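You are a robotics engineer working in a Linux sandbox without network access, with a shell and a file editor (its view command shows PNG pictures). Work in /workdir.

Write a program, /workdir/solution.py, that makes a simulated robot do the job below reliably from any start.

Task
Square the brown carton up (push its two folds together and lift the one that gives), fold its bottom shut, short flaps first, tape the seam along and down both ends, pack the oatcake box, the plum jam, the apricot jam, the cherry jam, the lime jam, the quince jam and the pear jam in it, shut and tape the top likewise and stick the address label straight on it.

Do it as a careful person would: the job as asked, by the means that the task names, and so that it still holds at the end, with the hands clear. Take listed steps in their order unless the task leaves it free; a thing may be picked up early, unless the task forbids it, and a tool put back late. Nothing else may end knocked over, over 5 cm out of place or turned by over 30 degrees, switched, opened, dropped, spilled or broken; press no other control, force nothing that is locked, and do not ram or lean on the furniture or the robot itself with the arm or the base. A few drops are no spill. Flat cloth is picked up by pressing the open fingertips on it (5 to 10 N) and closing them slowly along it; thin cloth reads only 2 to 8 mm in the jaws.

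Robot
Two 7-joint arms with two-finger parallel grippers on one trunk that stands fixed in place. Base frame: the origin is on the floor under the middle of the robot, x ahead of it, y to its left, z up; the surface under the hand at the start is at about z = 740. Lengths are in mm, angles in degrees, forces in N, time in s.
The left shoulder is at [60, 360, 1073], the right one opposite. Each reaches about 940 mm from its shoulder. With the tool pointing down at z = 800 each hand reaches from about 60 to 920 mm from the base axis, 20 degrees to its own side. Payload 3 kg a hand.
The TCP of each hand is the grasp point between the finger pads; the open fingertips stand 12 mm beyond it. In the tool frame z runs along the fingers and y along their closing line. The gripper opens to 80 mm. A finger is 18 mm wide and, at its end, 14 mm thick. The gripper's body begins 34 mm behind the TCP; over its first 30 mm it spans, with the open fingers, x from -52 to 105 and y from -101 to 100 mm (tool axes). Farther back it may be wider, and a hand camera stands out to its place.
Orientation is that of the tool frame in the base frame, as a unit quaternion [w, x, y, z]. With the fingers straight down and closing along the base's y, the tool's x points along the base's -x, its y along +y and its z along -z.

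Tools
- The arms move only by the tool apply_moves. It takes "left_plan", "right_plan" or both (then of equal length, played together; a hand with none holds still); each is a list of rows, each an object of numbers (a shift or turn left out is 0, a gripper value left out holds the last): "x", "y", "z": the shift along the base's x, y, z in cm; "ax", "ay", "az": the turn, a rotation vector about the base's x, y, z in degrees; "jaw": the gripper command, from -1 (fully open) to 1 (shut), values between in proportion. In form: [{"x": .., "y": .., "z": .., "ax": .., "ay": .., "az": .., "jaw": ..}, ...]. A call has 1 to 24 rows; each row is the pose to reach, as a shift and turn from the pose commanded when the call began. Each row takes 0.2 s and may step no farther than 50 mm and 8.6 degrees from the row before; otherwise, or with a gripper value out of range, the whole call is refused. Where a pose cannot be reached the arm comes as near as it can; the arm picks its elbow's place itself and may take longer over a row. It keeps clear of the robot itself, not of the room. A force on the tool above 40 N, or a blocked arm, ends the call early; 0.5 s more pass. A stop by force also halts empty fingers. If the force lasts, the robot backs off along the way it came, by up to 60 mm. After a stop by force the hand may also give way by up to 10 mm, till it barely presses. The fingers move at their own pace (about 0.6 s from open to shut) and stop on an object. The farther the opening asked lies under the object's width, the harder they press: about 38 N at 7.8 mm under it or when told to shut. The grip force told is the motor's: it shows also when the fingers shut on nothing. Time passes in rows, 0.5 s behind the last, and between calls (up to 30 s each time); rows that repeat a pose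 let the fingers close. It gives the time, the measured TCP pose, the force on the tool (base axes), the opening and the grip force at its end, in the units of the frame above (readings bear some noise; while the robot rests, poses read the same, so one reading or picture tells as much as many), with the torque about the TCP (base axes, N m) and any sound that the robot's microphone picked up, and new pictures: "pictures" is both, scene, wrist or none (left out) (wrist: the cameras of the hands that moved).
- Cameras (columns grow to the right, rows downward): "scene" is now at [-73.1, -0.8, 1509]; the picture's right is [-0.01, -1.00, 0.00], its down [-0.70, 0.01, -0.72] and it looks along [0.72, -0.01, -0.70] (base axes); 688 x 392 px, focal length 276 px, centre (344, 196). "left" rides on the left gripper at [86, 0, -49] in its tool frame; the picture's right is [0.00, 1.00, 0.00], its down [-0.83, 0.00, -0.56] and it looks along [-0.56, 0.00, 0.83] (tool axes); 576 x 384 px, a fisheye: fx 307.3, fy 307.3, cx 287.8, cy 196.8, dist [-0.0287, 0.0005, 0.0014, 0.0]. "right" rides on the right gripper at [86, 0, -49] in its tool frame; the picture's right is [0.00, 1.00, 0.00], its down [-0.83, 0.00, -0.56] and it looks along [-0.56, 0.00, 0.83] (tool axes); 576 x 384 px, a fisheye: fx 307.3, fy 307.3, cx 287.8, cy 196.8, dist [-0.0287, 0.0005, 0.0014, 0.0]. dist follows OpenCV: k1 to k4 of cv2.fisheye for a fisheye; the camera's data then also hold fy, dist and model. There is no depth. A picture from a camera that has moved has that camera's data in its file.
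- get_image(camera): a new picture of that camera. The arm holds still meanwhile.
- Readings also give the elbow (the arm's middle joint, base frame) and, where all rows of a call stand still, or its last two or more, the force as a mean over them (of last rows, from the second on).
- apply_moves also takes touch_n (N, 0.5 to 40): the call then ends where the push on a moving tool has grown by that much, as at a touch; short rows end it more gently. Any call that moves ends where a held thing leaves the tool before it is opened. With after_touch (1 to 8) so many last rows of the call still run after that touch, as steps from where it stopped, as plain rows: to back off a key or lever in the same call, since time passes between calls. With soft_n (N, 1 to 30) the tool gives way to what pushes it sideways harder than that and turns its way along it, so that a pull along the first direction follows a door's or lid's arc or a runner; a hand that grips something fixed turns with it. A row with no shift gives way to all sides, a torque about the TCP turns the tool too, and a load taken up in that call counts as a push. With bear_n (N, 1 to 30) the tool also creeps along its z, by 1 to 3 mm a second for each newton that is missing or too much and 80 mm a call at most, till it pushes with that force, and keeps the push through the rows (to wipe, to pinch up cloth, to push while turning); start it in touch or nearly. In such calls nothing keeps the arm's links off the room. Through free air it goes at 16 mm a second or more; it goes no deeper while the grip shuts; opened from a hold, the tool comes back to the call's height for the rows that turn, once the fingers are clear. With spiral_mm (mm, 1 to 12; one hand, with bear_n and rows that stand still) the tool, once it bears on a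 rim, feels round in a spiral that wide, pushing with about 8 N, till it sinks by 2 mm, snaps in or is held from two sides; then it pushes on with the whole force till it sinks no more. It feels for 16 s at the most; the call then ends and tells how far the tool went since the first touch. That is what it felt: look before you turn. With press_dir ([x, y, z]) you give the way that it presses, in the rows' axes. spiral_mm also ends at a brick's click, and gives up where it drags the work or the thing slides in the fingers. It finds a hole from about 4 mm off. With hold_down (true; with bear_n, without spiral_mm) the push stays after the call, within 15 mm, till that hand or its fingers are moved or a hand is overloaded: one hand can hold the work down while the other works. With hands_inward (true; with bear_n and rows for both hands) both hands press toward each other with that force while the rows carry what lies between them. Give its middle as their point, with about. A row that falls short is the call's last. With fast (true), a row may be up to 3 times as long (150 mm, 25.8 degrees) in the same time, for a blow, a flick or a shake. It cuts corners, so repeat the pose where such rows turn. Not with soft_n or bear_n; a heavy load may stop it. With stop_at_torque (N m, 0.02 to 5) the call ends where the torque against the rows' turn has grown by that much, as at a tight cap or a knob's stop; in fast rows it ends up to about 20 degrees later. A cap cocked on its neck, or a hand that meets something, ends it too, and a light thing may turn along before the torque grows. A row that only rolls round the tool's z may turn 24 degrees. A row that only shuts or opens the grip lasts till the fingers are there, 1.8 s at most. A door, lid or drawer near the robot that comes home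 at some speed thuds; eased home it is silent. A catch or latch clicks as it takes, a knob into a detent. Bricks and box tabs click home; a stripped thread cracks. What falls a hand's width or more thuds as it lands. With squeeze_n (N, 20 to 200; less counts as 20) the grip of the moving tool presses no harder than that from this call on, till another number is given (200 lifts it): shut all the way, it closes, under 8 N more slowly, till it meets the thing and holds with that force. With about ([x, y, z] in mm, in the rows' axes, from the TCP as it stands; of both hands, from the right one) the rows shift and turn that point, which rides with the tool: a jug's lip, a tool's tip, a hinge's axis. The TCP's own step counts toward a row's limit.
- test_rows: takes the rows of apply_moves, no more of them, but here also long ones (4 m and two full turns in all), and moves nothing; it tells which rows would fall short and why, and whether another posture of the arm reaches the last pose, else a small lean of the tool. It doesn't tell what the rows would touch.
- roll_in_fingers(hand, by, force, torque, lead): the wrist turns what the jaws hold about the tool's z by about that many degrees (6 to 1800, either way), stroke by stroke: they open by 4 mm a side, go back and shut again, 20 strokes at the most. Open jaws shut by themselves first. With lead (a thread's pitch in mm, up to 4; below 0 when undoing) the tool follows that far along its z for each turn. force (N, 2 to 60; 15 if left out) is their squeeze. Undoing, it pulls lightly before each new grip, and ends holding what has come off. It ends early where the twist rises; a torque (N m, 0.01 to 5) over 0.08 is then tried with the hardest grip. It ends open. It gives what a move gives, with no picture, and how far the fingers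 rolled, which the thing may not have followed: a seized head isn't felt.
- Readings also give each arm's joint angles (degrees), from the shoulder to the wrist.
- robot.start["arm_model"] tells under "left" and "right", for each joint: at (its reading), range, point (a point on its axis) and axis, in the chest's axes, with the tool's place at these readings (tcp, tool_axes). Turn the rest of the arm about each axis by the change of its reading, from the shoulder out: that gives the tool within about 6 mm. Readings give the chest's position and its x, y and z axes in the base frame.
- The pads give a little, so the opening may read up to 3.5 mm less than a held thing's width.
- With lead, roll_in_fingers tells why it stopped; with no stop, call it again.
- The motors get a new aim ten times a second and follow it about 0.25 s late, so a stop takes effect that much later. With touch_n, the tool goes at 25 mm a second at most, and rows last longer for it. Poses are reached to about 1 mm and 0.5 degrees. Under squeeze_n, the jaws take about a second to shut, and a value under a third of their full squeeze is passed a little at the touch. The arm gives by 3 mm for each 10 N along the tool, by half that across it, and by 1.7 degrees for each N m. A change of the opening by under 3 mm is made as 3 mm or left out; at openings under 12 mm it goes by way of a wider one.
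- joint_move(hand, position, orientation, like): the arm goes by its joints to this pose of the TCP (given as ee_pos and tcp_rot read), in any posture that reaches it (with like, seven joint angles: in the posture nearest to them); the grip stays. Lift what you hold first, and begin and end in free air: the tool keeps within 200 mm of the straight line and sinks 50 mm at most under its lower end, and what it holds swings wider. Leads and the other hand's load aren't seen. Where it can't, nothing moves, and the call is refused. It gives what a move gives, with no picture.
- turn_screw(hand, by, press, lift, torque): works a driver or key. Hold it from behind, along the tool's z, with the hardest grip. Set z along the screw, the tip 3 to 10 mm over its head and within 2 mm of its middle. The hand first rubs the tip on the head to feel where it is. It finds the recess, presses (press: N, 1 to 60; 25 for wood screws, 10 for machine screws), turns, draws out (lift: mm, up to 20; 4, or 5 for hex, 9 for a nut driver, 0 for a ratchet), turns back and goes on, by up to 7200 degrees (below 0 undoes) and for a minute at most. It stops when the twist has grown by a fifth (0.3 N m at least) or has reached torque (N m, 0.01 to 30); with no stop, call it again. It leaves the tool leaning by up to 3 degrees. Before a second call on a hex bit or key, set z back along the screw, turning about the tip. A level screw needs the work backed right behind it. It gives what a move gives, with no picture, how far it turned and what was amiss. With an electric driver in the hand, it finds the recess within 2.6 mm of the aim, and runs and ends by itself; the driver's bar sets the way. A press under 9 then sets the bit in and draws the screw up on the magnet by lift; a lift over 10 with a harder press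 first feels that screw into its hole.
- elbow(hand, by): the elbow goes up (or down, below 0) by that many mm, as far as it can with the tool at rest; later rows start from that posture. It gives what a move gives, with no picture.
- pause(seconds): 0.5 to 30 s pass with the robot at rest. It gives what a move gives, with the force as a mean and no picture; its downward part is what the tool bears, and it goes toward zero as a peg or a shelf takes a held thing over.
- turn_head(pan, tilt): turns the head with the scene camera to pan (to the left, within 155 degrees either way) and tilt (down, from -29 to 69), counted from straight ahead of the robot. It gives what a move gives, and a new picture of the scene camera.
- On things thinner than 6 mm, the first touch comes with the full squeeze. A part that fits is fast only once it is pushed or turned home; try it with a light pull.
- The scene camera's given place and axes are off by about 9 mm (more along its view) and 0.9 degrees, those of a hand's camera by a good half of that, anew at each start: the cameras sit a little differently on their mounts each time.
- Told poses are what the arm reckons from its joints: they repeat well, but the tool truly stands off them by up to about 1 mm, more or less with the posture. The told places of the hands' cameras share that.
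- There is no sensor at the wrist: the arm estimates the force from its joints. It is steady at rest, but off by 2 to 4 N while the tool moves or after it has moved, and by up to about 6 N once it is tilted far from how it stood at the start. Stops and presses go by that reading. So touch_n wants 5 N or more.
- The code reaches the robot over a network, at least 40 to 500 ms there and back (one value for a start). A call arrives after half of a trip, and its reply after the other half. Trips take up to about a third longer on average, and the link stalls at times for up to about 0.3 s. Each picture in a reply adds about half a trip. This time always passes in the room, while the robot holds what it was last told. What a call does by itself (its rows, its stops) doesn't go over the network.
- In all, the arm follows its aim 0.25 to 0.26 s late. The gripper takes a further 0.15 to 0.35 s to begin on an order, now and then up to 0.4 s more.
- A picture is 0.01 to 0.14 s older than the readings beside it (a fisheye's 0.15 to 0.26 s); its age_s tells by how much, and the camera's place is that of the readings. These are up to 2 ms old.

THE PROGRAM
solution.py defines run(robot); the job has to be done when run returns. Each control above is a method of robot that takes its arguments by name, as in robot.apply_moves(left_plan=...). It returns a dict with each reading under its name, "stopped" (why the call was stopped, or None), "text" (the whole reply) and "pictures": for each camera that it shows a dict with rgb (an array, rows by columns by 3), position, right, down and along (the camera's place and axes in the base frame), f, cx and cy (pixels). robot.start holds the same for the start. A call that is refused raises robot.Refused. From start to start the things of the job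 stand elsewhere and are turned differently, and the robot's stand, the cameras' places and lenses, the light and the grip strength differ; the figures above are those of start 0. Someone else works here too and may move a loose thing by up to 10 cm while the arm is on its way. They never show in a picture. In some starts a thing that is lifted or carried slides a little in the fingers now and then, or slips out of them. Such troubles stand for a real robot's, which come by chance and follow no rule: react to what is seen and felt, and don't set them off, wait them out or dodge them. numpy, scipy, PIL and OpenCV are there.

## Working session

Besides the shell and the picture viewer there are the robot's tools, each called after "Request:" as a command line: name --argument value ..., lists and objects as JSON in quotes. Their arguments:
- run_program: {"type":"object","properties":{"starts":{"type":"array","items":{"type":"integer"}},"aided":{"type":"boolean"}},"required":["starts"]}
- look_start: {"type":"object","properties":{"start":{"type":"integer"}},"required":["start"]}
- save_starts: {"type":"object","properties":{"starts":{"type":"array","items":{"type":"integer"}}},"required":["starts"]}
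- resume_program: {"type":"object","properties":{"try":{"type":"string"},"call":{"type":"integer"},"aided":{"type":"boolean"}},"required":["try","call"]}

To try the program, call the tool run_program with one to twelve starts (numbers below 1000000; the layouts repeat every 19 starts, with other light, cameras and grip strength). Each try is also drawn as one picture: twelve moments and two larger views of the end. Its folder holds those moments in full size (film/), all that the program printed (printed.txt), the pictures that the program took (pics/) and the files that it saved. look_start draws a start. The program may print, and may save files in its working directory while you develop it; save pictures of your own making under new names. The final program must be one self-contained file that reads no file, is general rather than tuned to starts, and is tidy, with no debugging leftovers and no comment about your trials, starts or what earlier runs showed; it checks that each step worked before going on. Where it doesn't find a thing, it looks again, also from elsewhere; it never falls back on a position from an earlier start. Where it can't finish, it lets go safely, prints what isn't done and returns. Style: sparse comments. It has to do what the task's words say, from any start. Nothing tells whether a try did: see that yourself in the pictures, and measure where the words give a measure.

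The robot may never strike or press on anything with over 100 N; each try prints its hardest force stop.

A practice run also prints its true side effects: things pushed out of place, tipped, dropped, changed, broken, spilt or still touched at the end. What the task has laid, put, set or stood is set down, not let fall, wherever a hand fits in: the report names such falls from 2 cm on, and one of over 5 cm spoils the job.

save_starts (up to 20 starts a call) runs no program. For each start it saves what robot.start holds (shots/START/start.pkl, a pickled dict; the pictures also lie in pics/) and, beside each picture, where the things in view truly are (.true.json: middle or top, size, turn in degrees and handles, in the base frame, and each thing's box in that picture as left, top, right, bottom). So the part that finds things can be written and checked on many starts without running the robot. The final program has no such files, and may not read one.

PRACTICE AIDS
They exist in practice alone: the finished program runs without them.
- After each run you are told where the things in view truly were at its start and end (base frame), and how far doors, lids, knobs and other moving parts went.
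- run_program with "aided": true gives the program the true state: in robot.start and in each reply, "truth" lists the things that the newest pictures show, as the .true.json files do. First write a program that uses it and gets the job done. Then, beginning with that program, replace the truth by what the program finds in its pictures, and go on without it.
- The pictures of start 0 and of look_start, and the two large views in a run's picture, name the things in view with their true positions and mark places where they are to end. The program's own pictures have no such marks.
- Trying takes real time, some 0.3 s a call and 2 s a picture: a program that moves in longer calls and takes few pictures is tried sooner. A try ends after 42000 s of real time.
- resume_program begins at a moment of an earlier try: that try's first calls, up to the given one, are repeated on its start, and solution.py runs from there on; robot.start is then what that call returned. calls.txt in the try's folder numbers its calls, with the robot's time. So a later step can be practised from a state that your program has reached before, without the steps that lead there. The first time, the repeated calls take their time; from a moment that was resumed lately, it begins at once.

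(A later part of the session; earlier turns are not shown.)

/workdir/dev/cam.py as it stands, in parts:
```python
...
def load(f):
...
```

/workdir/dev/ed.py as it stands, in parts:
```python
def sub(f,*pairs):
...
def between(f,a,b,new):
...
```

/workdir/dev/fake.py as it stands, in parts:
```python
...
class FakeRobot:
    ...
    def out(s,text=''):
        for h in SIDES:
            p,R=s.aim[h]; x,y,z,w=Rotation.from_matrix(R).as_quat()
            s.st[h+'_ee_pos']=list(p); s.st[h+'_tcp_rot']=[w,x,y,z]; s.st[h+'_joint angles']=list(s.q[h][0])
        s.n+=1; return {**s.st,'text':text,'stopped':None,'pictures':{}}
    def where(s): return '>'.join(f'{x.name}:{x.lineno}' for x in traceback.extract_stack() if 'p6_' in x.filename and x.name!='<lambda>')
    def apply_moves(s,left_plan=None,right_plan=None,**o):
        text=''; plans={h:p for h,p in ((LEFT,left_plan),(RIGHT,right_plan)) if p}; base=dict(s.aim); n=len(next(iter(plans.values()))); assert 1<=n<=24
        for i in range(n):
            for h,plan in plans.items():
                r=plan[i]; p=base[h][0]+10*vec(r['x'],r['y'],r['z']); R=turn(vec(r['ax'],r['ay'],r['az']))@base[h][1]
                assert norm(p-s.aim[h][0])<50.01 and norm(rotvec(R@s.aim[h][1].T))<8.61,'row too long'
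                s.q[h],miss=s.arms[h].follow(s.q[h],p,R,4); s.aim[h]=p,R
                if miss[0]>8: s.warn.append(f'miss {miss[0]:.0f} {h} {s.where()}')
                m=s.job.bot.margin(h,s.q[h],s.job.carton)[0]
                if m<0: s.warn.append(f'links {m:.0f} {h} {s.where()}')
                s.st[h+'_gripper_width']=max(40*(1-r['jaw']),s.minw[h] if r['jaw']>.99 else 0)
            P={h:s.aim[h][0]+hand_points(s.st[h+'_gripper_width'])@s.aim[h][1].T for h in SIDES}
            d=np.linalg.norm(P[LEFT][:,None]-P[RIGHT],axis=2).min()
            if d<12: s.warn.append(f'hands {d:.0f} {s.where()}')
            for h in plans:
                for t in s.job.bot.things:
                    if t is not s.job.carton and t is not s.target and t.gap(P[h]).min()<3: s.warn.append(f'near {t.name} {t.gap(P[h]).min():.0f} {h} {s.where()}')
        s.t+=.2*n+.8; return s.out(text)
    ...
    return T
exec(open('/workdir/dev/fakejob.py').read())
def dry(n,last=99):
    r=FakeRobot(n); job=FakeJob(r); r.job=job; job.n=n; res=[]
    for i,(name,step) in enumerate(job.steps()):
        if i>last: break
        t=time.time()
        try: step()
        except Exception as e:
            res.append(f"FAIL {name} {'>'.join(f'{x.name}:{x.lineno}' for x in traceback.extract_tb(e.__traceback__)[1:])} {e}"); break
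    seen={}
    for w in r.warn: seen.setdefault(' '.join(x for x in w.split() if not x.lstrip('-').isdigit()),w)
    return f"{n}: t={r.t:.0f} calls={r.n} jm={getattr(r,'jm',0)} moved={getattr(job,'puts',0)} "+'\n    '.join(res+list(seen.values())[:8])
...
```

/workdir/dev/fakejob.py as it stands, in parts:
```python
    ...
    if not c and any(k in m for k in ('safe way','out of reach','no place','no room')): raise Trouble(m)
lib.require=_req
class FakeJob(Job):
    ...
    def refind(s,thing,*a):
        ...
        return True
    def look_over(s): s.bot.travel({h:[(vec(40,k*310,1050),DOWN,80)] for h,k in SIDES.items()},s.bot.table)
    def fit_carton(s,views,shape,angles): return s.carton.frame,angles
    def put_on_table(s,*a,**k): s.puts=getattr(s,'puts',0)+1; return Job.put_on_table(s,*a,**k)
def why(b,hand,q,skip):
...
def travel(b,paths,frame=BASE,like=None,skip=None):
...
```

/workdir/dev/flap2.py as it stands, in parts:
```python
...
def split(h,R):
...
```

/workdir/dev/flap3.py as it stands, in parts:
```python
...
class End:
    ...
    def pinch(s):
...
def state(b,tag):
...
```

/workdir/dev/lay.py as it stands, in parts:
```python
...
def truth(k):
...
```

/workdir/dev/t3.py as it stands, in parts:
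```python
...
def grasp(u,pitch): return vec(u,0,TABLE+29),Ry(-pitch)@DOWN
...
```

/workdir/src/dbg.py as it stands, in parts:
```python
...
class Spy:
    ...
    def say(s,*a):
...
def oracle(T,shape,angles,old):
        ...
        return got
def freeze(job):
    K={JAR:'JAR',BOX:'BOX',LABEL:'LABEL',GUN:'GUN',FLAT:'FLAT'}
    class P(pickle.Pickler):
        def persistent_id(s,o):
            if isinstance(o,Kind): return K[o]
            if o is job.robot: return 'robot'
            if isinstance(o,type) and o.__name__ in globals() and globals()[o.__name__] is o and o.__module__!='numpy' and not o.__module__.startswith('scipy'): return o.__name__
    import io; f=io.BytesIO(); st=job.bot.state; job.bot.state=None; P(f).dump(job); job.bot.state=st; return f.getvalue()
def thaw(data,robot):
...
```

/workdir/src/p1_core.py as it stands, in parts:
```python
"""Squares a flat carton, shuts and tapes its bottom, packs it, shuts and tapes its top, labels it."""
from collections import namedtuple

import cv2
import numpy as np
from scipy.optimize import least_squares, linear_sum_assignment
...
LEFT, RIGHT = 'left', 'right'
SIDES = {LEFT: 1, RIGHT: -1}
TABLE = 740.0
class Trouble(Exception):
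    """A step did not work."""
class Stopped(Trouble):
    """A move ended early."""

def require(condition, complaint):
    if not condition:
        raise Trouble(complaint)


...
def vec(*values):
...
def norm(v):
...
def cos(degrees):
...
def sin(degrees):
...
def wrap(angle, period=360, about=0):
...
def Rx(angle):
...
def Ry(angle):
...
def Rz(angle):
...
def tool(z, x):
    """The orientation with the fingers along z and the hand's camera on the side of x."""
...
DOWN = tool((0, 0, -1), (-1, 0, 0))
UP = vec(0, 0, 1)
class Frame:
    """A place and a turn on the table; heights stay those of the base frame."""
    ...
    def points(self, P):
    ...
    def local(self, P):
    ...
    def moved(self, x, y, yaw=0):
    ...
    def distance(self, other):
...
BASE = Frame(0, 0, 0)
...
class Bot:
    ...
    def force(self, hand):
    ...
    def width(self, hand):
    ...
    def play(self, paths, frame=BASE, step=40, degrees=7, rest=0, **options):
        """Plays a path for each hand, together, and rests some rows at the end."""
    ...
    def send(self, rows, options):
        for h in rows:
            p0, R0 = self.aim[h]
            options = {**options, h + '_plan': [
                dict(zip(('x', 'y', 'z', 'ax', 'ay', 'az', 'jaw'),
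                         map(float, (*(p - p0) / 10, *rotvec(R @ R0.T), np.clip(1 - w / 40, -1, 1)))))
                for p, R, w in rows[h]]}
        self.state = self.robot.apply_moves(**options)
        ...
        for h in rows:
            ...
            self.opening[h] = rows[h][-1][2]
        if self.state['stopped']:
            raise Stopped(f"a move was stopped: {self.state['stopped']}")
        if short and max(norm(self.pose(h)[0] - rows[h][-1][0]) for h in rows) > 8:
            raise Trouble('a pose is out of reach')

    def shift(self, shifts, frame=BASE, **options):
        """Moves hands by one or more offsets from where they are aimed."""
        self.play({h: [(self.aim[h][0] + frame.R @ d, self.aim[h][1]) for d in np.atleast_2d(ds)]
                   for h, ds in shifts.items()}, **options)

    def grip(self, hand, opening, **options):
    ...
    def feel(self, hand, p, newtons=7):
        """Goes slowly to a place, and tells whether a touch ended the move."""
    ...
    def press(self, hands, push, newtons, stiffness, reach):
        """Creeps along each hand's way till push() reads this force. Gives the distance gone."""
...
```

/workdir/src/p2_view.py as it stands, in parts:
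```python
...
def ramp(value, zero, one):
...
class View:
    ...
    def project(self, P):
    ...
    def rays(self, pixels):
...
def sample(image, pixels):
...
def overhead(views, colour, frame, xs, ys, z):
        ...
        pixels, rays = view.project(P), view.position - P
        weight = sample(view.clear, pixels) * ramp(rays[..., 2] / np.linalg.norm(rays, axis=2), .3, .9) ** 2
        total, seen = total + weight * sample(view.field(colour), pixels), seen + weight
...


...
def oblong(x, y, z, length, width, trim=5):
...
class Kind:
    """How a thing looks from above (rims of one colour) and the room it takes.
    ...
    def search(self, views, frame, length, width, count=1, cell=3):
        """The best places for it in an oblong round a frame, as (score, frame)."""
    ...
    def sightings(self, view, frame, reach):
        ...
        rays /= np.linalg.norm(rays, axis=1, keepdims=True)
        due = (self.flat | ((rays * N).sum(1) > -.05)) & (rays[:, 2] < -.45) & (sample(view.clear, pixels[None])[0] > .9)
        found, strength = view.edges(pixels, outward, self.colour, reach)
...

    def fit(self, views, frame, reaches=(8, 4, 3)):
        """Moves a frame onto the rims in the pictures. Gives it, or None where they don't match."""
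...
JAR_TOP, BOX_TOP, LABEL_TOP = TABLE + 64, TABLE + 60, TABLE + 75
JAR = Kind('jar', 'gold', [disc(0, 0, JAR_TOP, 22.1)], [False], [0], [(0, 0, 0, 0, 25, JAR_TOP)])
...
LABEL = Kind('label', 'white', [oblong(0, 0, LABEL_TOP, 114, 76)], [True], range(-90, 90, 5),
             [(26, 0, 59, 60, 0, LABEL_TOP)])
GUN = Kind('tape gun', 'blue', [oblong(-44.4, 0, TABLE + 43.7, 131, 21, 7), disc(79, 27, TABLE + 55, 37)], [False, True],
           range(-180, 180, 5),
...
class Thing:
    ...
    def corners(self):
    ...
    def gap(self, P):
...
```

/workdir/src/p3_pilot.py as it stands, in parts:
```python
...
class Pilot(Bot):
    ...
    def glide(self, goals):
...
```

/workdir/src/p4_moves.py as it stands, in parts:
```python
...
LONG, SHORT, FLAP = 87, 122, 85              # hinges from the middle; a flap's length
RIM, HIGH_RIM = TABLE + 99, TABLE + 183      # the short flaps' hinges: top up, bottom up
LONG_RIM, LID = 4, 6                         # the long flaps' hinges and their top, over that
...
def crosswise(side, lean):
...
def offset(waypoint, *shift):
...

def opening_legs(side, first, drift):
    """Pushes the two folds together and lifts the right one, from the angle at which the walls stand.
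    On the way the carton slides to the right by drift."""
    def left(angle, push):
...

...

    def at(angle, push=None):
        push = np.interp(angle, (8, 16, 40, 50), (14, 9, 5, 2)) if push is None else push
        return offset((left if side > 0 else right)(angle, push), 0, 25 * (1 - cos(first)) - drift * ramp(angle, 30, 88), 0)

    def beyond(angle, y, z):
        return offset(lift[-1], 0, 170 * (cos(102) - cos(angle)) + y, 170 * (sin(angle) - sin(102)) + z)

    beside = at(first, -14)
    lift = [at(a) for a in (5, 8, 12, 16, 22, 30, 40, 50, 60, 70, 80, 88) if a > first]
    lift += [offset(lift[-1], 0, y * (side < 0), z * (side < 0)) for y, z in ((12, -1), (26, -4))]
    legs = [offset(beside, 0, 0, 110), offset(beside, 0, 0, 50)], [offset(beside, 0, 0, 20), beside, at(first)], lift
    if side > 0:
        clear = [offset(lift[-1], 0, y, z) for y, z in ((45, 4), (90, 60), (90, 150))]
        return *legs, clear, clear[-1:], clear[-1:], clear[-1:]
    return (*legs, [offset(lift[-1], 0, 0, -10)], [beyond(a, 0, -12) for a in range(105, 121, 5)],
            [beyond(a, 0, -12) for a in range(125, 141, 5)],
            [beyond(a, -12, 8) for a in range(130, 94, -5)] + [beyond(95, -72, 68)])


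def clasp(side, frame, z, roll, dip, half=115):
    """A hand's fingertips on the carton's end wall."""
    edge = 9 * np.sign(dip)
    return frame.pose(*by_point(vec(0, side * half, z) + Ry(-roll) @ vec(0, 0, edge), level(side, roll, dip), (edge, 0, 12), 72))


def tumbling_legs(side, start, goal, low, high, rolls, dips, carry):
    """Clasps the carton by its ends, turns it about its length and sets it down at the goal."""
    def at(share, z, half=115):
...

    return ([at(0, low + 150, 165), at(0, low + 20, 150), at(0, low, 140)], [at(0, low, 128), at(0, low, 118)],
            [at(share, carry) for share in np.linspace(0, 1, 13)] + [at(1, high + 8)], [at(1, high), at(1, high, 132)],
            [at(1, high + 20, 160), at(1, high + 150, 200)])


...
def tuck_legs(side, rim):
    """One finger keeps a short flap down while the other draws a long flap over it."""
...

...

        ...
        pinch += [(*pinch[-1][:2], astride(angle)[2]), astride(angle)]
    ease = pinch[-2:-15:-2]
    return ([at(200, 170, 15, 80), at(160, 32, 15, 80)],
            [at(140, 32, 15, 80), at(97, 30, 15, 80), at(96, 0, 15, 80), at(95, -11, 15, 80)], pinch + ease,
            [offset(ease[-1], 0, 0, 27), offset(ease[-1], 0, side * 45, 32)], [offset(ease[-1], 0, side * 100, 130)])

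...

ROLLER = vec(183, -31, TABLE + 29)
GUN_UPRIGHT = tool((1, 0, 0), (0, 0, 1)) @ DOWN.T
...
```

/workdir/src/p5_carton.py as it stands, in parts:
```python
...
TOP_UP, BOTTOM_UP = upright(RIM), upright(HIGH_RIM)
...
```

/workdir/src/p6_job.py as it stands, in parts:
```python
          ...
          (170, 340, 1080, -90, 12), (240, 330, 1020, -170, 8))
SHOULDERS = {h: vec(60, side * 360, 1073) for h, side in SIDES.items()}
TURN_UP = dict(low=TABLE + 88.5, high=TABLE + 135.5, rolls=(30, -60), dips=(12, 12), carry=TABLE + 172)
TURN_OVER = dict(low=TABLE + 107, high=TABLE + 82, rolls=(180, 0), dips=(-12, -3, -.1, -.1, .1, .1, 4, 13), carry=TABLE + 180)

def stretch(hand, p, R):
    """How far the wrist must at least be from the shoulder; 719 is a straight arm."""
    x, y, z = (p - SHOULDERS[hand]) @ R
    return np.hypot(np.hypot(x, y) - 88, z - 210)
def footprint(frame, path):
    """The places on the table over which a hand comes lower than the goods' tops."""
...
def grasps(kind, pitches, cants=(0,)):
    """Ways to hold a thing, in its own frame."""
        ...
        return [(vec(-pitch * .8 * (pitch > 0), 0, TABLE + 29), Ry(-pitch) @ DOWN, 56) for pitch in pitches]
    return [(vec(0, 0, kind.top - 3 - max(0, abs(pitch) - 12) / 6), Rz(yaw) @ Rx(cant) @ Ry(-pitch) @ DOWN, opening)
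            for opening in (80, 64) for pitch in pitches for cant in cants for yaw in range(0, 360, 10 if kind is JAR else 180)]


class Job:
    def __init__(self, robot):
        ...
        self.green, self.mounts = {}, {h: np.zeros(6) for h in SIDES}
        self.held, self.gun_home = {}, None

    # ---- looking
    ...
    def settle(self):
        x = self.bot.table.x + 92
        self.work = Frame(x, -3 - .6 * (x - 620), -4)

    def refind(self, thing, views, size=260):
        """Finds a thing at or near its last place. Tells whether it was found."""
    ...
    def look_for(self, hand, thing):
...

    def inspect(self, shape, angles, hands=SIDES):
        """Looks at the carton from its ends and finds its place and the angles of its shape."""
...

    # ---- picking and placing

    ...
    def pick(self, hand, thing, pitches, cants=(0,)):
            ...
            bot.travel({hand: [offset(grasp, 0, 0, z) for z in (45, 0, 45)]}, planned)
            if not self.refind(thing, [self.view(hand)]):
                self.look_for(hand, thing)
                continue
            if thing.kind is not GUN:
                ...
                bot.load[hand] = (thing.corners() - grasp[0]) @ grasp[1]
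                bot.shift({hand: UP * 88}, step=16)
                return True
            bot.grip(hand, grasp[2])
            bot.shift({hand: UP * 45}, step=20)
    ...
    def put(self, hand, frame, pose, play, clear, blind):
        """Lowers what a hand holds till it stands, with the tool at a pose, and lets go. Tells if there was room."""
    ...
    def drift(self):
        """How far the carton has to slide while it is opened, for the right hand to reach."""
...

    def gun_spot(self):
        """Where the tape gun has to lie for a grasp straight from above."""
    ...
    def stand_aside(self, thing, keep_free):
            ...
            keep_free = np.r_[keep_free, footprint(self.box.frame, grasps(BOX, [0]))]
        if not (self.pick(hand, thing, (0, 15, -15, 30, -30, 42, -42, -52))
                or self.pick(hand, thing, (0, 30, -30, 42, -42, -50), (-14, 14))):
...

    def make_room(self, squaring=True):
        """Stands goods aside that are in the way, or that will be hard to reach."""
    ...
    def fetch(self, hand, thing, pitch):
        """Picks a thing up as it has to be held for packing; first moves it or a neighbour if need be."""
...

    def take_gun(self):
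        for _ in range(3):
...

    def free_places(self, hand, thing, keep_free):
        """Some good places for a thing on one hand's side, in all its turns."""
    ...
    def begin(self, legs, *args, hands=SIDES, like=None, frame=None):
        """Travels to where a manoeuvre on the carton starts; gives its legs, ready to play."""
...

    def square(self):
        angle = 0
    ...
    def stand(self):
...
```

View /workdir/v/a.png

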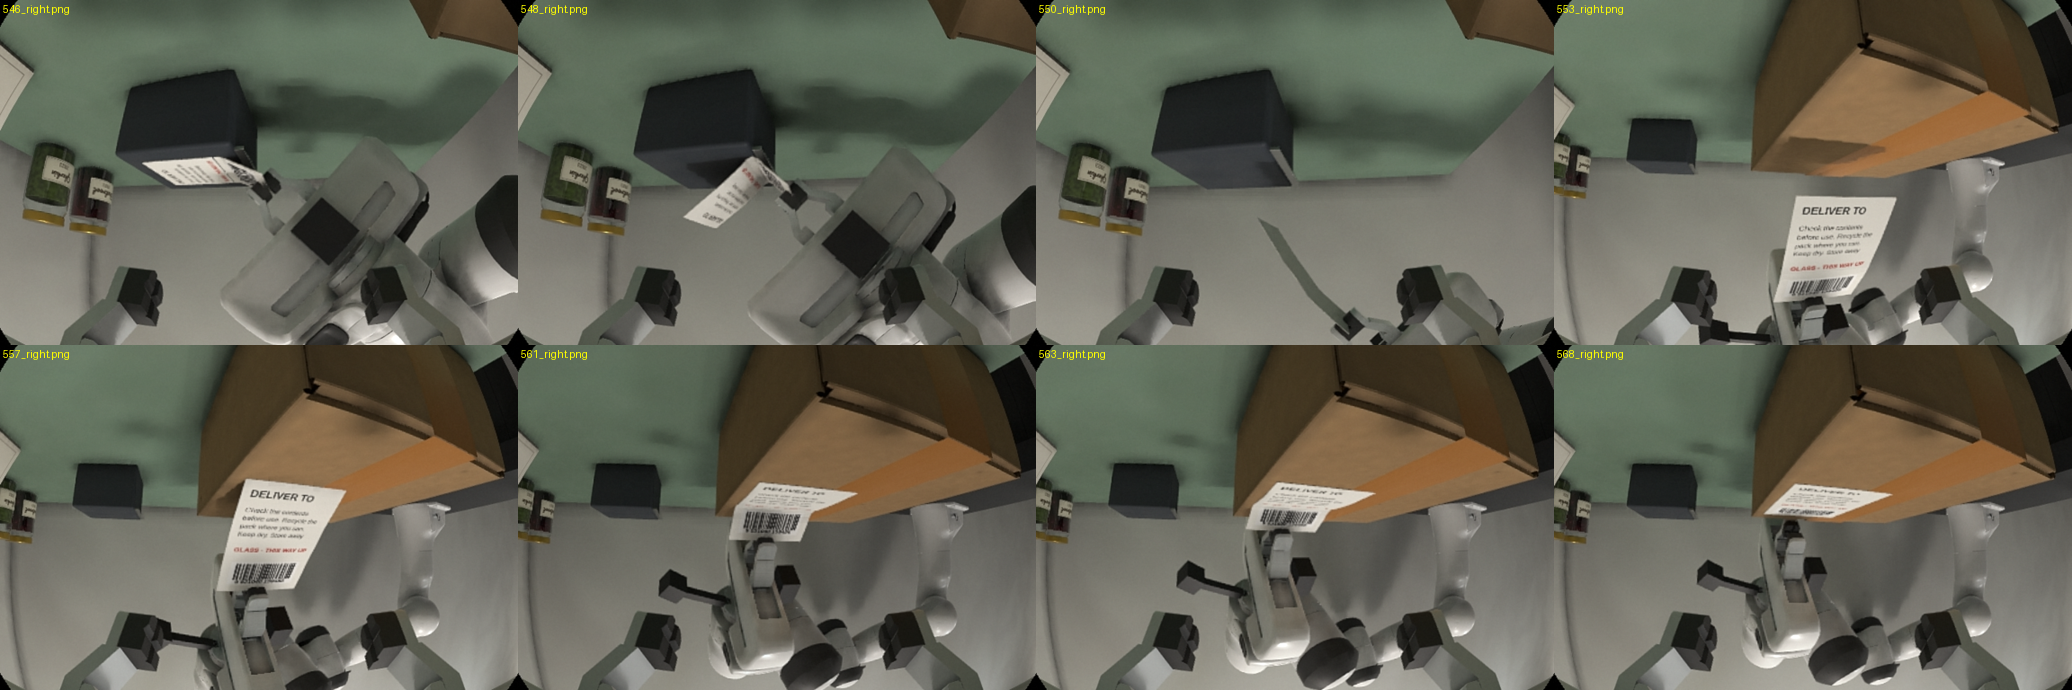

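```bash
cd /workdir/dev; python3 - <<'P'
from ed import *
sub('p1_core.py','''from collections import namedtuple
''','''from collections import namedtuple
from contextlib import suppress
from itertools import product
''','''def require(condition''','''class Slipped(Trouble):
    """What a hand held has left it."""


def require(condition''',
'''        if self.state['stopped']:
            raise Stopped(f"a move was stopped: {self.state['stopped']}")
        if short and''','''        self.check_stop()
        if short and''',
'''            raise Trouble('a pose is out of reach')
''','''            raise Trouble('a pose is out of reach')

    def check_stop(self):
        why = self.state['stopped']
        if why:
            raise Slipped('a thing slipped out of the fingers') if 'left the tool' in why else Stopped(why.split(';')[0])
''',
'''        if self.state['stopped']:
            raise Stopped(f"a move was stopped: {self.state['stopped']}")
''','''        self.check_stop()
''')
sub('p2_view.py','axis=2), .3, .9) ** 2','axis=2), .2, .9) ** 2','(rays[:, 2] < -.45) &','(rays[:, 2] < -.35) &',
'''GUN = Kind(''','''STUCK_LABEL = Kind('label', 'white', [oblong(0, 0, TABLE + 105, 114, 76)], [True], range(-90, 90, 5), [])
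GUN = Kind(''')
sub('p4_moves.py','''def opening_legs(side, first, drift):
    """Pushes the two folds together and lifts the right one, from the angle at which the walls stand.
    On the way the carton slides to the right by drift."""''','''def opening_legs(side, first, slide):
    """Pushes the two folds together and lifts the right one, from the angle at which the walls stand.
    On the way the hands slide the carton by (x, y, yaw)."""''',
'''        return offset((left if side > 0 else right)(angle, push), 0, 25 * (1 - cos(first)) - drift * ramp(angle, 30, 88), 0)

    def beyond(angle, y, z):
        return offset(lift[-1], 0, 170 * (cos(102) - cos(angle)) + y, 170 * (sin(angle) - sin(102)) + z)
''','''        return offset((left if side > 0 else right)(angle, push), 0, 25 * (1 - cos(first)), 0)

    def slid(waypoints, share=1):
        return [Frame(*vec(*slide) * share).pose(*w) for w in waypoints]

    def beyond(angle, y, z):
        return offset(top[-1], 0, 170 * (cos(102) - cos(angle)) + y, 170 * (sin(angle) - sin(102)) + z)
''')
between('p4_moves.py','    beside = at(first, -14)','def clasp(','''    beside = at(first, -14)
    top = [offset(at(88), 0, y * (side < 0), z * (side < 0)) for y, z in ((12, -1), (26, -4))]
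    lift = [slid([at(a)], ramp(a, 30, 88))[0] for a in (5, 8, 12, 16, 22, 30, 40, 50, 60, 70, 80, 88) if a > first]
    if side > 0:
        clear = [offset(top[-1], 0, y, z) for y, z in ((45, 4), (90, 60), (90, 150))]
        rest = clear, clear[-1:], clear[-1:], clear[-1:]
    else:
        rest = ([offset(top[-1], 0, 0, -10)], [beyond(a, 0, -12) for a in range(105, 121, 5)],
                [beyond(a, 0, -12) for a in range(125, 141, 5)],
                [beyond(a, -12, 8) for a in range(130, 94, -5)] + [beyond(95, -72, 68)])
    return ([offset(beside, 0, 0, 110), offset(beside, 0, 0, 50)], [offset(beside, 0, 0, 20), beside, at(first)],
            lift + slid(top), *map(slid, rest))


''')
sub('p4_moves.py','[at(0, low + 150, 165), at','[at(0, low + 150, 155), at','[at(1, high + 20, 160), at(1, high + 150, 200)]','[at(1, high + 20, 150), at(1, high + 150, 158)]',
'    ease = pinch[-2:-15:-2]\n','    ease = [offset(w, 0, 0, 1.5 * i) for i, w in enumerate(pinch[-2:-15:-2], 1)]\n',
'[at(200, 170, 15, 80), at(160, 32, 15, 80)]','[at(165, 170, 15, 80), at(160, 32, 15, 80)]',
'[offset(ease[-1], 0, 0, 27), offset(ease[-1], 0, side * 45, 32)], [offset(ease[-1], 0, side * 100, 130)])',
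'[offset(ease[-1], 0, 0, 17), offset(ease[-1], 0, side * 45, 22)], [offset(ease[-1], 0, side * 70, 120)])',
'''ROLLER = vec(''','''LABEL_HOLD = tool((1, 0, -1), (0, 1, 0))


def peeling_legs():
    """In the label's frame: scoops up its free end and, once the fingers have shut, peels it off its stand."""
    legs = [(-95, 90), (-85, 30)], [(-85, 8), (-55, 6), (-46, 12), (-40, 20)], [(-50, 30)], [(-80, 150)]
    return [[(vec(x, 0, LABEL_TOP + z), LABEL_HOLD) for x, z in leg] for leg in legs]


def labelling_legs(side):
    """Sets the hanging label's edge on the far flap, lays it down and draws the opened fingers off."""
    legs = [(51, 150), (51, 110)], [(51, 92), (58, 80), (74, 55), (86, 32), (90, 21)], [(120, 21)], [(150, 90)]
    return [[(vec(44, y, RIM + LID + z), Rz(-90) @ LABEL_HOLD) for y, z in leg] for leg in legs]


ROLLER = vec(''')
s=open('/workdir/src/p5_carton.py').read().rstrip('\n')+'''


def tape_gaps(views, frame, top):
    """How many of some spots along the seam and down both ends are no more orange than the card beside them."""
    gaps = 0
    for view, side in zip(views, (1, -1)):
        spots = [(side * y, top) for y in (10, 40, 70, 100)] + [(side * (SHORT + 2), top - z) for z in (20, 32)]
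        P = frame.points(np.array([[(x, y, z) for x in (-10, 0, 10, -50, -42, 42, 50)] for y, z in spots]))
        blueness = sample(view.colours[..., 1], view.project(P))
        gaps += int((np.median(blueness[:, 3:], 1) - np.median(blueness[:, :3], 1) < .1).sum())
    return gaps


'''
open('/workdir/src/p5_carton.py','w').write(s)

sub('p6_job.py','''    return [(vec(0, 0, kind.top - 3 - max(0, abs(pitch) - 12) / 6), Rz(yaw) @ Rx(cant) @ Ry(-pitch) @ DOWN, opening)
            for opening in (80, 64) for pitch in pitches for cant in cants for yaw in range(0, 360, 10 if kind is JAR else 180)]
''','''    return [(Rz(yaw) @ vec(-6 * np.sign(pitch) * (abs(pitch) > 45), 0, kind.top - 3 - np.clip(abs(pitch) - 12, 0, 30) / 6),
             Rz(yaw) @ Rx(cant) @ Ry(-pitch) @ DOWN, opening)
            for opening, pitch, cant, yaw in product((80, 64), pitches, cants, range(0, 360, 10 if kind is JAR else 180))]
''','''        self.held, self.gun_home = {}, None
''','''        self.held, self.gun_home, self.views = {}, None, []
''','''        self.work = Frame(x, -3 - .6 * (x - 620), -4)
''','''        self.work = Frame(x, -3 - .6 * (x - 620), -4)
        self.slide = self.best_slide()
''')
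between('p6_job.py','    def inspect(','    # ---- picking','''    def inspect(self, shape, angles):
        """Looks at the carton from its ends and finds its place and the angles of its shape."""
        for higher in 0, 90, 150:
            z = max(shape(angles)[..., 2].max() + 110, TABLE + 290) + higher
            posts = {h: self.carton.frame.pose((0, side * 250, z), crosswise(side, 14)) for h, side in SIDES.items()}
            self.bot.travel({h: [(np.clip(p, (0, -330, 0), (760, 400, 2000)), R, 80)] for h, (p, R) in posts.items()})
            self.views = [self.view(h) for h in SIDES]
            frame, found, match = self.fit_carton(shape, angles, range(0, 139, 6) if shape is lying else range(-72, 91, 6))
            if match > .45:
                P = shape(found)
                self.carton.frame = frame
                self.carton.blocks = [(0, 0, abs(P[..., 0]).max(), abs(P[..., 1]).max(), 0, P[..., 2].max())]
                return found
        raise Trouble('the carton is not as it should be')

    def fit_carton(self, shape, angles, choices=()):
        return fit_carton(self.views, self.carton.frame, shape, angles, choices)

''')
sub('p6_job.py','''            if not self.refind(thing, [self.view(hand)]):
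                self.look_for(hand, thing)
''','''            bot.glide({hand: planned.pose(*offset(grasp[:2], 0, 0, max(45, 94 - grasp[1][2] @ CAMERA)))})
            if not self.refind(thing, [self.view(hand)]):
                self.look_for(hand, thing)
''','''SHOULDERS = {''','''CAMERA = vec(86, 0, -49)
SHOULDERS = {''',
'''                bot.shift({hand: UP * 88}, step=16)
                return True
''','''                self.held_width = bot.width(hand)
                bot.shift({hand: UP * 88}, step=16)
                return True
''')
sub('p6_job.py','                self.held_width = bot.width(hand)\n','')
between('p6_job.py','    def look_over(','    def gun_spot(','''    def handle(self, hand, errand):
        """Does an errand with a thing in the hand, and begins anew when that slips out."""
        for _ in range(4):
            try:
                return errand()
            except Slipped:
                require(hand in self.held, 'a hand lost its hold')
                thing, _ = self.held.pop(hand)
                self.bot.load[hand] = np.zeros((0, 3))
                self.bot.grip(hand, 80)
                thing.frame = Frame(*self.bot.pose(hand)[0][:2], thing.frame.yaw)
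                self.bot.things.append(thing)
                self.look_for(hand, thing)
        raise Trouble('things keep slipping out of the fingers')

    def look_over(self):
        """Makes sure of where the loose things are now."""
        self.bot.travel({h: [(vec(40, s * 310, 1050), DOWN, 80)] for h, s in SIDES.items()}, self.bot.table)
        views = {h: self.view(h) for h in SIDES}
        for thing in self.bot.things:
            seen, known = [views[self.hand_for(thing)]], thing.frame
            if thing is not self.carton and not thing.kind.fit(seen, known):
                if self.refind(thing, seen) and thing.frame.distance(known) < 15:
                    thing.frame = known

    def hand_for(self, thing):
        return LEFT if thing.frame.y > self.work.y else RIGHT

    def squaring_paths(self, slide):
        """Both hands' waypoints for opening the flat carton and for standing it up."""
        flat = self.carton.frame
        return {h: [flat.pose(*w) for w in sum(opening_legs(side, 0, slide), [])]
                + sum(tumbling_legs(side, flat.moved(*slide).moved(0, -47), self.work, **TURN_UP), [])
                for h, side in SIDES.items()}

    def best_slide(self):
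        """How the carton should slide while it is opened, so that the hands reach it and keep off the tools."""
        def cost(slide):
            paths = self.squaring_paths(slide)
            P = footprint(BASE, paths[LEFT] + paths[RIGHT])
            from_edge = self.bot.table.local(self.carton.frame.moved(*slide).at(0, -47, 0))[0]
            return (max([695] + [stretch(h, *w[:2]) for h in SIDES for w in paths[h]]) + norm(slide) / 100
                    + max(0, 20 - min(thing.gap(P).min() for thing in (self.gun, self.label))) + max(0, 115 - from_edge))

        if cost((0, 0, 0)) < 698:
            return 0, 0, 0
        return min(product((0, -35, -70), (30, 0, -30, -60, -90, -120), vec(0, -.5, -1) * self.carton.frame.yaw), key=cost)

    def swept(self, squaring):
        """The places on the table that the hands and the carton will pass."""
        P = [[self.work.at(x, y, TABLE) for x in np.linspace(-95, 95, 6) for y in np.linspace(-130, 130, 8)],
             footprint(self.gun.frame, grasps(GUN, [0]))]
        if self.gun_spot() is not self.gun.frame and not squaring:
            P += [footprint(self.gun_spot(), grasps(GUN, [0, 22])), footprint(self.gun.frame, grasps(GUN, [22])),
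                  self.gun_spot().points(self.gun.corners()[::2])]
        for side in SIDES.values():
            P += [footprint(self.work, sum(tuck_legs(side, RIM), [])),
                  footprint(BASE, sum(tumbling_legs(side, self.work, self.work, **TURN_OVER), []))]
        if squaring:
            P += [footprint(BASE, path) for path in self.squaring_paths(self.slide).values()]
            for frame, half in (self.carton.frame, 215), (self.carton.frame.moved(*self.slide).moved(0, -47), 130):
                P += [[frame.at(x, y, TABLE) for x in np.linspace(-136, 136, 9) for y in np.linspace(-half, half, 9)]]
        return np.concatenate(P)

''')
between('p6_job.py','        if not (self.pick(hand, thing, (0, 15','    def make_room(','''
        def errand():
            if not (self.pick(hand, thing, (0, 15, -15, 30, -30, 42, -42, -52))
                    or self.pick(hand, thing, (0, 30, -30, 42, -42, -50), (-14, 14))):
                return False
            self.put_on_table(hand, self.free_places(hand, thing, keep_free))
            return True

        return self.handle(hand, errand)

''')
between('p6_job.py','    def take_gun(','    def free_places(','''    def move_gun(self, frame):
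        def errand():
            require(self.pick(RIGHT, self.gun, (18, 24, 30)), 'the tape gun is out of reach')
            self.gun_home = self.gun_home or self.gun.frame
            self.put_on_table(RIGHT, [frame or self.gun_spot()])

        self.handle(RIGHT, errand)

    def take_gun(self):
        for _ in range(3):
            self.make_room(False)
            if self.gun_spot() is not self.gun.frame:
                self.move_gun(None)
            elif self.pick(RIGHT, self.gun, (0, 4)):
                self.gun_home = self.gun_home or self.gun.frame
                return
        raise Trouble('the tape gun is out of reach')

    def return_gun(self):
        if self.gun.frame.distance(self.gun_home) > 25:
            self.move_gun(self.gun_home)
        self.look_over()

''')
between('p6_job.py','    def square(self):',None,'''    def back_out(self):
        for shift in (0, 10, 25), (0, 35, 15), (0, 20, 100):
            with suppress(Stopped):
                self.bot.shift({h: vec(*shift) * (1, side, 1) for h, side in SIDES.items()}, self.carton.frame, step=12)

    def perform(self, legs, *args, steps):
        """Plays a manoeuvre of both hands, and backs out of it if they are stopped."""
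        try:
            for leg, step in zip(self.begin(legs, *args), steps):
                self.bot.play(leg, self.carton.frame, step=step, degrees=8, rest=2)
        except Stopped:
            self.back_out()

    def square(self):
        angle = 0
        for _ in range(4):
            try:
                self.open_out(angle)
            except Stopped:
                self.back_out()
            angle = self.inspect(lying, [85])[0]
            if abs(angle - 90) < 14:
                return
            angle = 0 if angle < 6 else min(angle, 80)
        raise Trouble('the carton does not stay square')

    def open_out(self, angle):
        """Opens the carton well past square, since its creases spring back."""
        bot = self.bot
        for _ in range(3):
            planned, slide = self.carton.frame, (0, 0, 0) if angle else self.slide
            down, meet, lift, let_go, over, to_stop, back = self.begin(opening_legs, angle, slide)
            bot.play(down, planned, step=20)
            self.views = [self.view(h) for h in SIDES]
            frame, _, match = self.fit_carton(lying, [angle])
            if angle or match > .45 and frame.distance(planned) < 12 and abs(frame.yaw - planned.yaw) < 4:
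                break
            self.inspect(lying, [0])
            self.slide = self.best_slide()
            self.look_over()
            self.make_room()
        frame = self.carton.frame
        bot.play(meet, frame, step=8)
        bot.play(lift, frame, step=5, degrees=4, rest=2)
        self.carton.frame = frame.moved(*slide).moved(0, 25 * (1 - cos(angle)) - 47)
        bot.play({RIGHT: let_go[RIGHT]}, frame, step=3)
        bot.play({LEFT: let_go[LEFT]}, frame, step=25)
        bot.play(over, frame, step=6, rest=1)
        with suppress(Stopped):
            bot.play({RIGHT: to_stop[RIGHT]}, frame, step=5, touch_n=10)
        bot.play(back, frame, step=10)

    def tumble(self, how, shape, angles):
        """Takes the carton between both hands, turns it and sets it down at the work place."""
        bot = self.bot
        for _ in range(3):
            frame = self.carton.frame
            with suppress(Stopped):
                near, meet, carry, release, away = self.begin(lambda side: tumbling_legs(side, frame, self.work, **how), frame=BASE)
                bot.play(near, step=30)
                bot.play(meet, step=4)
                bot.play({h: [clasp(side, frame, how['low'], how['rolls'][0], how['dips'][0])] for h, side in SIDES.items()},
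                         step=3, rest=2)
                if (bot.force(LEFT) - bot.force(RIGHT)) @ frame.R[:, 1] / 2 > 9:
                    break
            self.back_out()
            self.inspect(shape, angles)
        else:
            raise Trouble('the hands get no hold on the carton')
        bot.play(carry, step=14, degrees=6)
        self.carton.frame = self.work
        try:
            bot.play(release, step=3)
            bot.play(away)
        except Stopped:
            self.back_out()

    def shut(self, shape, rim, angles):
        """Folds the short flaps in, then the long ones over them, creasing each so that it stays."""
        for _ in range(9):
            angles = self.inspect(shape, angles)
            short, long = min(angles[:2]), min(angles[2:])
            if short > 70 and long > 35:
                return
            if short > 70 and long > 13:
                self.perform(crease_long_legs, rim, steps=(40, 8, 10, 30))
                angles = HALF_SHUT
            elif short > 35:
                self.perform(tuck_legs, rim, steps=(40, 8, 40, 8, 20))
                angles = [85, 85, 25, 25]
            else:
                self.perform(crease_short_legs, rim, short - 2, steps=(40, 12, 25))
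                angles = [50, 50, *angles[2:]]
        raise Trouble('the flaps do not stay folded')

    def tape(self, shape, rim):
        angles = HALF_SHUT
        for _ in range(2):
            if self.carton.frame.distance(self.work) > 10 or abs(self.carton.frame.yaw - self.work.yaw) > 2.5:
                self.tumble(dict(low=rim - 20, high=rim - 20, rolls=(0, 0), dips=(12, 12), carry=rim - 20), shape, angles)
                self.inspect(shape, angles)
            self.run_tape(rim)
            angles = self.inspect(shape, SHUT)
            if min(angles[2:]) > 78 and tape_gaps(self.views, self.carton.frame, rim + LID) == 0:
                return
        raise Trouble('the tape does not hold the seam')

    def run_tape(self, rim):
        bot, frame = self.bot, self.carton.frame
        self.make_room(False)
        if self.gun_spot() is not self.gun.frame:
            self.move_gun(None)
        near, shut, ease, aside, back, stay, leave = self.begin(hold_legs, rim, hands=[LEFT])
        bot.play(near, frame)
        bot.play(shut, frame, rest=2)

        def bring_gun():
            self.take_gun()
            return self.begin(taping_legs, self.held[RIGHT][1], rim + LID, hands=[RIGHT], like=TAPING_POSTURE)

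        down, meet, up, first, second, end, cut, away = self.handle(RIGHT, bring_gun)
        bot.play(down, frame, rest=2)
        tare = bot.force(RIGHT)[2]
        bot.play(meet, frame, step=4, rest=2)
        bot.play(up, frame, step=5, rest=2)
        sink = bot.press({RIGHT: -UP}, lambda: bot.force(RIGHT)[2] - tare, 9, 5.6, 5)
        bot.play({RIGHT: [offset(w, 0, 0, -sink) for w in first[RIGHT]]}, frame, step=8, rest=2)
        bot.play(ease, frame, step=4)
        bot.play(aside, frame)
        bot.play({RIGHT: [offset(w, 0, 0, -sink) for w in second[RIGHT]]}, frame, step=8, degrees=4, rest=2)
        bot.play(back, frame)
        bot.play(stay, frame, step=5, rest=2)
        bot.play(end, frame, step=5, rest=2)
        bot.play(cut, frame, step=8, degrees=3)
        bot.play(leave, frame)
        bot.play(away, frame)
        self.put_on_table(RIGHT, [self.gun.frame])

    def spread(self):
        """Bends the top flaps outward, so that the hands fit in."""
        angles = [0] * 4
        for _ in range(6):
            angles = self.inspect(TOP_UP, angles)
            if max(angles[:2]) > -42:
                self.perform(spread_short_legs, steps=(25, 10, 25))
                angles = [*SPREAD[:2], *angles[2:]]
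            elif max(angles[2:]) > -11:
                self.perform(spread_long_legs, steps=(25, 10, 25))
                angles = SPREAD
            else:
                return
        raise Trouble('the top flaps do not stay open')

    def pack(self):
        """The box goes in the middle, and three jars at each end."""
        slots = {side: [(54, 0, 20), (-54, 180, 20), (0, 0, -12)] for side in SIDES.values()}
        for thing in self.goods:
            hand = self.hand_for(thing)
            side = SIDES[hand] if slots[SIDES[hand]] else -SIDES[hand]
            slot = (28, 0, 0) if thing is self.box else slots[side].pop(0)
            require(any(self.handle(hand, lambda: self.stow(hand, thing, side, *slot)) for _ in range(3)),
                    f'the {thing.name} does not go in')

    def stow(self, hand, thing, side, x, yaw, pitch):
        self.fetch(hand, thing, pitch)
        if thing is self.box:
            pose = vec(x, 0, BOX_TOP + 1), DOWN
        else:
            lean = Rx(side * 10)
            foot = vec(x, side * (79 if x else 72), TABLE + 8 + 25 * sin(10))
            pose = foot + lean @ UP * (self.held[hand][1][0][2] - TABLE), lean @ Rz(yaw) @ Ry(-pitch) @ DOWN
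        stowed = self.put(hand, self.carton.frame, pose, 7, 190, 120)
        self.bot.shift({hand: (0, SIDES[hand] * 200, 20)}, self.carton.frame)
        if not stowed:
            self.put_on_table(hand, self.free_places(hand, thing, self.swept(False)))
            self.inspect(TOP_UP, SPREAD)
        return stowed

    def peel_label(self):
        bot = self.bot
        near, scoop, peel, lift = peeling_legs()
        for _ in range(4):
            planned = self.label.frame = Frame(self.label.frame.x, self.label.frame.y, wrap(self.label.frame.yaw, 180, bot.table.yaw))
            bot.travel({LEFT: [(*w, 26) for w in near + scoop + lift]}, planned, skip=self.label)
            bot.play({LEFT: near}, planned)
            if not self.refind(self.label, [self.view(LEFT)]):
                self.look_for(LEFT, self.label)
            elif self.label.frame.distance(planned) < 10:
                frame = self.label.frame.moved(0, 0, 180 * round((planned.yaw - self.label.frame.yaw) / 180))
                bot.play({LEFT: scoop}, frame, step=5, rest=1)
                bot.grip(LEFT, 0, squeeze_n=20)
                with suppress(Slipped):
                    bot.play({LEFT: peel}, frame, step=4)
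                bot.play({LEFT: lift}, frame, step=15)
                if not LABEL.fit([self.view(LEFT)], frame):
                    return
        raise Trouble('the label does not come off its stand')

    def stick_label(self):
        bot, frame = self.bot, self.carton.frame
        self.peel_label()
        bot.load[LEFT] = np.array([(0, 0, 110)])
        near, lay, off, away = self.begin(labelling_legs, hands=[LEFT])
        bot.play(near, frame, step=15, rest=3)
        with suppress(Slipped):
            bot.play(lay, frame, step=6, rest=1)
        bot.load[LEFT] = np.zeros((0, 3))
        bot.grip(LEFT, 12)
        bot.play(off, frame, step=5)
        bot.play(away, frame, step=15)
        place = self.find_stuck_label()
        spots = [(vec(x, 0, RIM + LID + 12), Rz(90 * np.sign(place.yaw)).T @ crosswise(1, 0), 30) for x in (-38, 0, 38)]
        bot.travel({LEFT: [offset(w, 0, 0, z) for w in spots for z in (30, 0)]}, place, skip=self.carton)
        for spot in spots:
            bot.play({LEFT: [offset(spot, 0, 0, 12)]}, place)
            require(bot.feel(LEFT, place.at(*spot[0]) - 6 * UP, 7), 'the label is not pressed on')
            bot.shift({LEFT: 14 * UP}, step=10)
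        require(abs(wrap(self.find_stuck_label().yaw - self.carton.frame.yaw, 90)) < 8, 'the label is not straight')

    def find_stuck_label(self):
        self.inspect(TOP_UP, SHUT)
        place = STUCK_LABEL.fit(self.views, STUCK_LABEL.search(self.views, self.carton.frame, 260, 320)[0][1])
        require(place, 'the label is not on the carton')
        return place

    def steps(self):
        return (('looking round', self.survey),
                ('making room', self.make_room),
                ('squaring the carton', self.square),
                ('standing it bottom up', lambda: self.tumble(TURN_UP, lying, [85])),
                ('shutting the bottom', lambda: self.shut(BOTTOM_UP, HIGH_RIM, [0] * 4)),
                ('taping the bottom', lambda: self.tape(BOTTOM_UP, HIGH_RIM)),
                ('turning it over', lambda: self.tumble(TURN_OVER, BOTTOM_UP, SHUT)),
                ('spreading the top flaps', self.spread),
                ('packing', self.pack),
                ('shutting the top', lambda: self.shut(TOP_UP, RIM, SPREAD)),
                ('taping the top', lambda: self.tape(TOP_UP, RIM)),
                ('sticking the label on', self.stick_label),
                ('putting the tape gun back', self.return_gun))

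''')
sub('p6_job.py','''

def stretch(''','''SPREAD, HALF_SHUT, SHUT = [-58, -58, -18, -18], [87, 87, 44, 44], [90] * 4
TAPING_POSTURE = vec(61, 4, -42, 139, -156, 53, -4)


def stretch(''')
between('dbg.py','    def fit_carton(','def freeze','''    def fit_carton(s,shape,angles,choices=()):
        r=s.robot; T={}
        for h in SIDES: T.update(r.truth.get(h,{}))
        try: tr=oracle(T,shape,angles,s.carton.frame) if T else None
        except Exception: tr=None
        got=Job.fit_carton(s,shape,angles,choices)
        d=lambda f:(round(f.x,1),round(f.y,1),round(f.yaw,1))
        r.say('CARTON',{lying:'lying',TOP_UP:'top',BOTTOM_UP:'bottom'}[shape],2,'guess',d(s.carton.frame),[round(a) for a in angles],'got',d(got[0]),[round(a) for a in got[1]],round(float(got[2]),2),*(('true',d(tr[0]),[round(a) for a in tr[1]],tr[2]) if tr else ()))
        return got
''')
sub('dbg.py',"st=job.bot.state; job.bot.state=None;","st=job.bot.state; job.bot.state=None; job.views=[];")
s=open('/workdir/dev/fakejob.py').read()
s=s.replace("    def fit_carton(s,views,shape,angles): return s.carton.frame,angles\n","""    def fit_carton(s,shape,angles,choices=()): return s.carton.frame,angles,1
    def find_stuck_label(s): s.inspect(TOP_UP,SHUT); return s.carton.frame.moved(44,30,90 if s.n%2 else -90)
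""").replace("lib.require=_req","lib.require=_req; lib.tape_gaps=lambda *a:0; lib.LABEL.fit=lambda *a:None")
open('/workdir/dev/fakejob.py','w').write(s)
s=open('/workdir/dev/fake.py').read()
s=s.replace("        s.n+=1; return {**s.st","        s.st['left_contact_force']=[0,15,9]; s.st['right_contact_force']=[0,-15,0]\n        s.n+=1; return {**s.st")
open('/workdir/dev/fake.py','w').write(s)
P
OMP_NUM_THREADS=1 python3 fake.py 0 13 11 4 2>&1 | grep -vE "hands [5-9] |hands 1[01] " | cut -c1-260
```

```text
    miss 8 right tape:468>run_tape:487>handle:201>bring_gun:485>begin:364
    links -35 right tape:468>run_tape:487>handle:201>bring_gun:485>begin:364
13: t=981 calls=358 jm=13 moved=6 near oatcake box 0 left make_room:294><genexpr>:294>stand_aside:284>handle:201>errand:281>put_on_table:191>put:174
    near oatcake box 0 left make_room:294><genexpr>:294>stand_aside:284>handle:201>errand:281>put_on_table:191>put:178
    miss 10 right tape:468>run_tape:487>handle:201>bring_gun:485>begin:364
    links -0 right tape:468>run_tape:487>handle:201>bring_gun:485>begin:364
    links -0 right tape:468>run_tape:499
11: t=370 calls=133 jm=3 moved=7 FAIL taping the bottom <lambda>:598>tape:468>run_tape:476>make_room:294><genexpr>:294>stand_aside:284>handle:201>errand:281>put_on_table:30>put_on_table:190 no place for the quince jam
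    miss 10 right tape:468>run_tape:487>handle:201>bring_gun:485>begin:364
    links -42 right tape:468>run_tape:487>handle:201>bring_gun:485>begin:364
```

```bash
cd /workdir/dev; python3 - <<'P'
s=open('fake.py').read()
s=s.replace("""for w in r.warn: seen.setdefault""","""for w in [w for w in r.warn if not(w.startswith('hands') and int(w.split()[1])>=5)]: seen.setdefault""")
s=s.replace("""if m<0: s.warn.append(f'links {m:.0f} {h} {s.where()}')""","""if m<0: s.warn.append(f'links {m:.0f} {why(s.job.bot,h,s.q[h][0],s.job.carton)[0]} {h} {s.where()}')""")
s=s.replace("""if 'p6_' in x.filename and x.name!='<lambda>')""","""if ('p6_' in x.filename or x.name=='travel' and 'p3_' in x.filename) and x.name not in('<lambda>','<genexpr>','handle','errand','begin'))""")
open('fake.py','w').write(s)
P
OMP_NUM_THREADS=1 V=1 python3 fake.py 0 | cut -c1-260;  sed -n 116,135p ../src/p3_pilot.py
```

```text
0: t=952 calls=350 jm=10 moved=6 miss 8 right tape:468>run_tape:487>bring_gun:485>travel:127
    links -35 slack3 right tape:468>run_tape:487>bring_gun:485>travel:127
l arc stand_aside:284>put_on_table:191>put:171 18->25 [  -5.   34.   16.   99.  -12.   48. -106.] [ -0.  32. -11. 102.   8.  47. -60.]
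r arc stand_aside:284>put_on_table:191>put:171 7->37 [ -23.   16.   24.  129.  -11.   37. -160.] [   6.   37.  -21.   95.   16.   51. -161.]
l arc shut:447>inspect:105 73->73 [-25.  32.  28. 105.  65.  88. 109.] 31
r arc shut:447>inspect:105 76->76 [ 11.  22. -15. 116.  83.  96. 102.] 31
r JM  tape:468>run_tape:487>bring_gun:485 13->41 [ 12.  50. -21.  78.  19.  55. -22.] [   3.  -18.   15.  138. -142.   35.  -23.]
l arc tape:469>inspect:105 19->40 [ -70.    1.   59.   92.    9.   91. -106.] 11
l JM  tumble:425 -88->13 [-51.  17.  63. 114.  -1.  56. -83.] [ -34.   29.   39.  114.   67.   71. -133.]
l arc pack:527>stow:531>fetch:305>pick:145 6->37 [-24.  10.  33. 114.  10.  57. -91.] [  9.  38. -21. 101.  19.  44. -67.]
l arc pack:527>stow:531>fetch:305>pick:145 15->35 [  25.   13.  -14.  107.   -4.   82. -170.] [ -11.   22.    4.  131.    1.   15. -189.]
r JM  pack:527>stow:531>fetch:305>pick:145 -1->30 [-26.   2.  34. 123.  16.  53. -87.] [   5.   55.  -24.   70.   15.   79. -198.]
r JM  pack:527>stow:538>put:171 -8->52 [   5.   51.  -25.   70.   14.   82. -198.] [ 57.  21. -32. 105. -11.  45.  38.]
r JM  tape:468>run_tape:487>bring_gun:485 -40->33 [ 23.  55. -37.  77.  35.  60. -30.] [   4.  -11.   16.  144. -146.   47.  -16.]
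l arc stick_label:569 -32->13 [ 19.  27. -16. 119. -10. -10. -72.] [ -20.   33.   46.  105.   31.   43. -187.]
            return Way(margins[best[0]], top, entry, [], Q[best])
        return Way(margins[best[0]], top, entry, arc, Q[best] if after < min(AMPLE, margins[best[0]] - 5) else [])

    def travel(self, paths, frame=BASE, like=None, skip=None):
        """Brings each hand to the start of its path, in a posture that can do the rest."""
        paths = {h: [frame.pose(*w) for w in path] for h, path in paths.items()}
        ways = {}
        for h, path in paths.items():
            way = ways[h] = self.plan(h, path, like, skip)
            require(way.margin > -5, 'no safe way for the arm')
            if way.arc or len(way.postures):
                self.play({h: way.arc or [way.top]})
            if len(way.postures):
                self.take_posture(h, way.entry, way.postures)
        self.glide({h: way.top for h, way in ways.items() if not way.arc and not len(way.postures)})
        flights = {h: [(*w, *way.entry[2:]) for w in swing(h, self.aim[h], way.entry)] + paths[h][:1] for h, way in ways.items()}
        self.play(flights, step=47, degrees=8)

    def glide(self, goals):
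        if any(norm(w[0] - self.aim[h][0]) > 3 for h, w in goals.items()):
```

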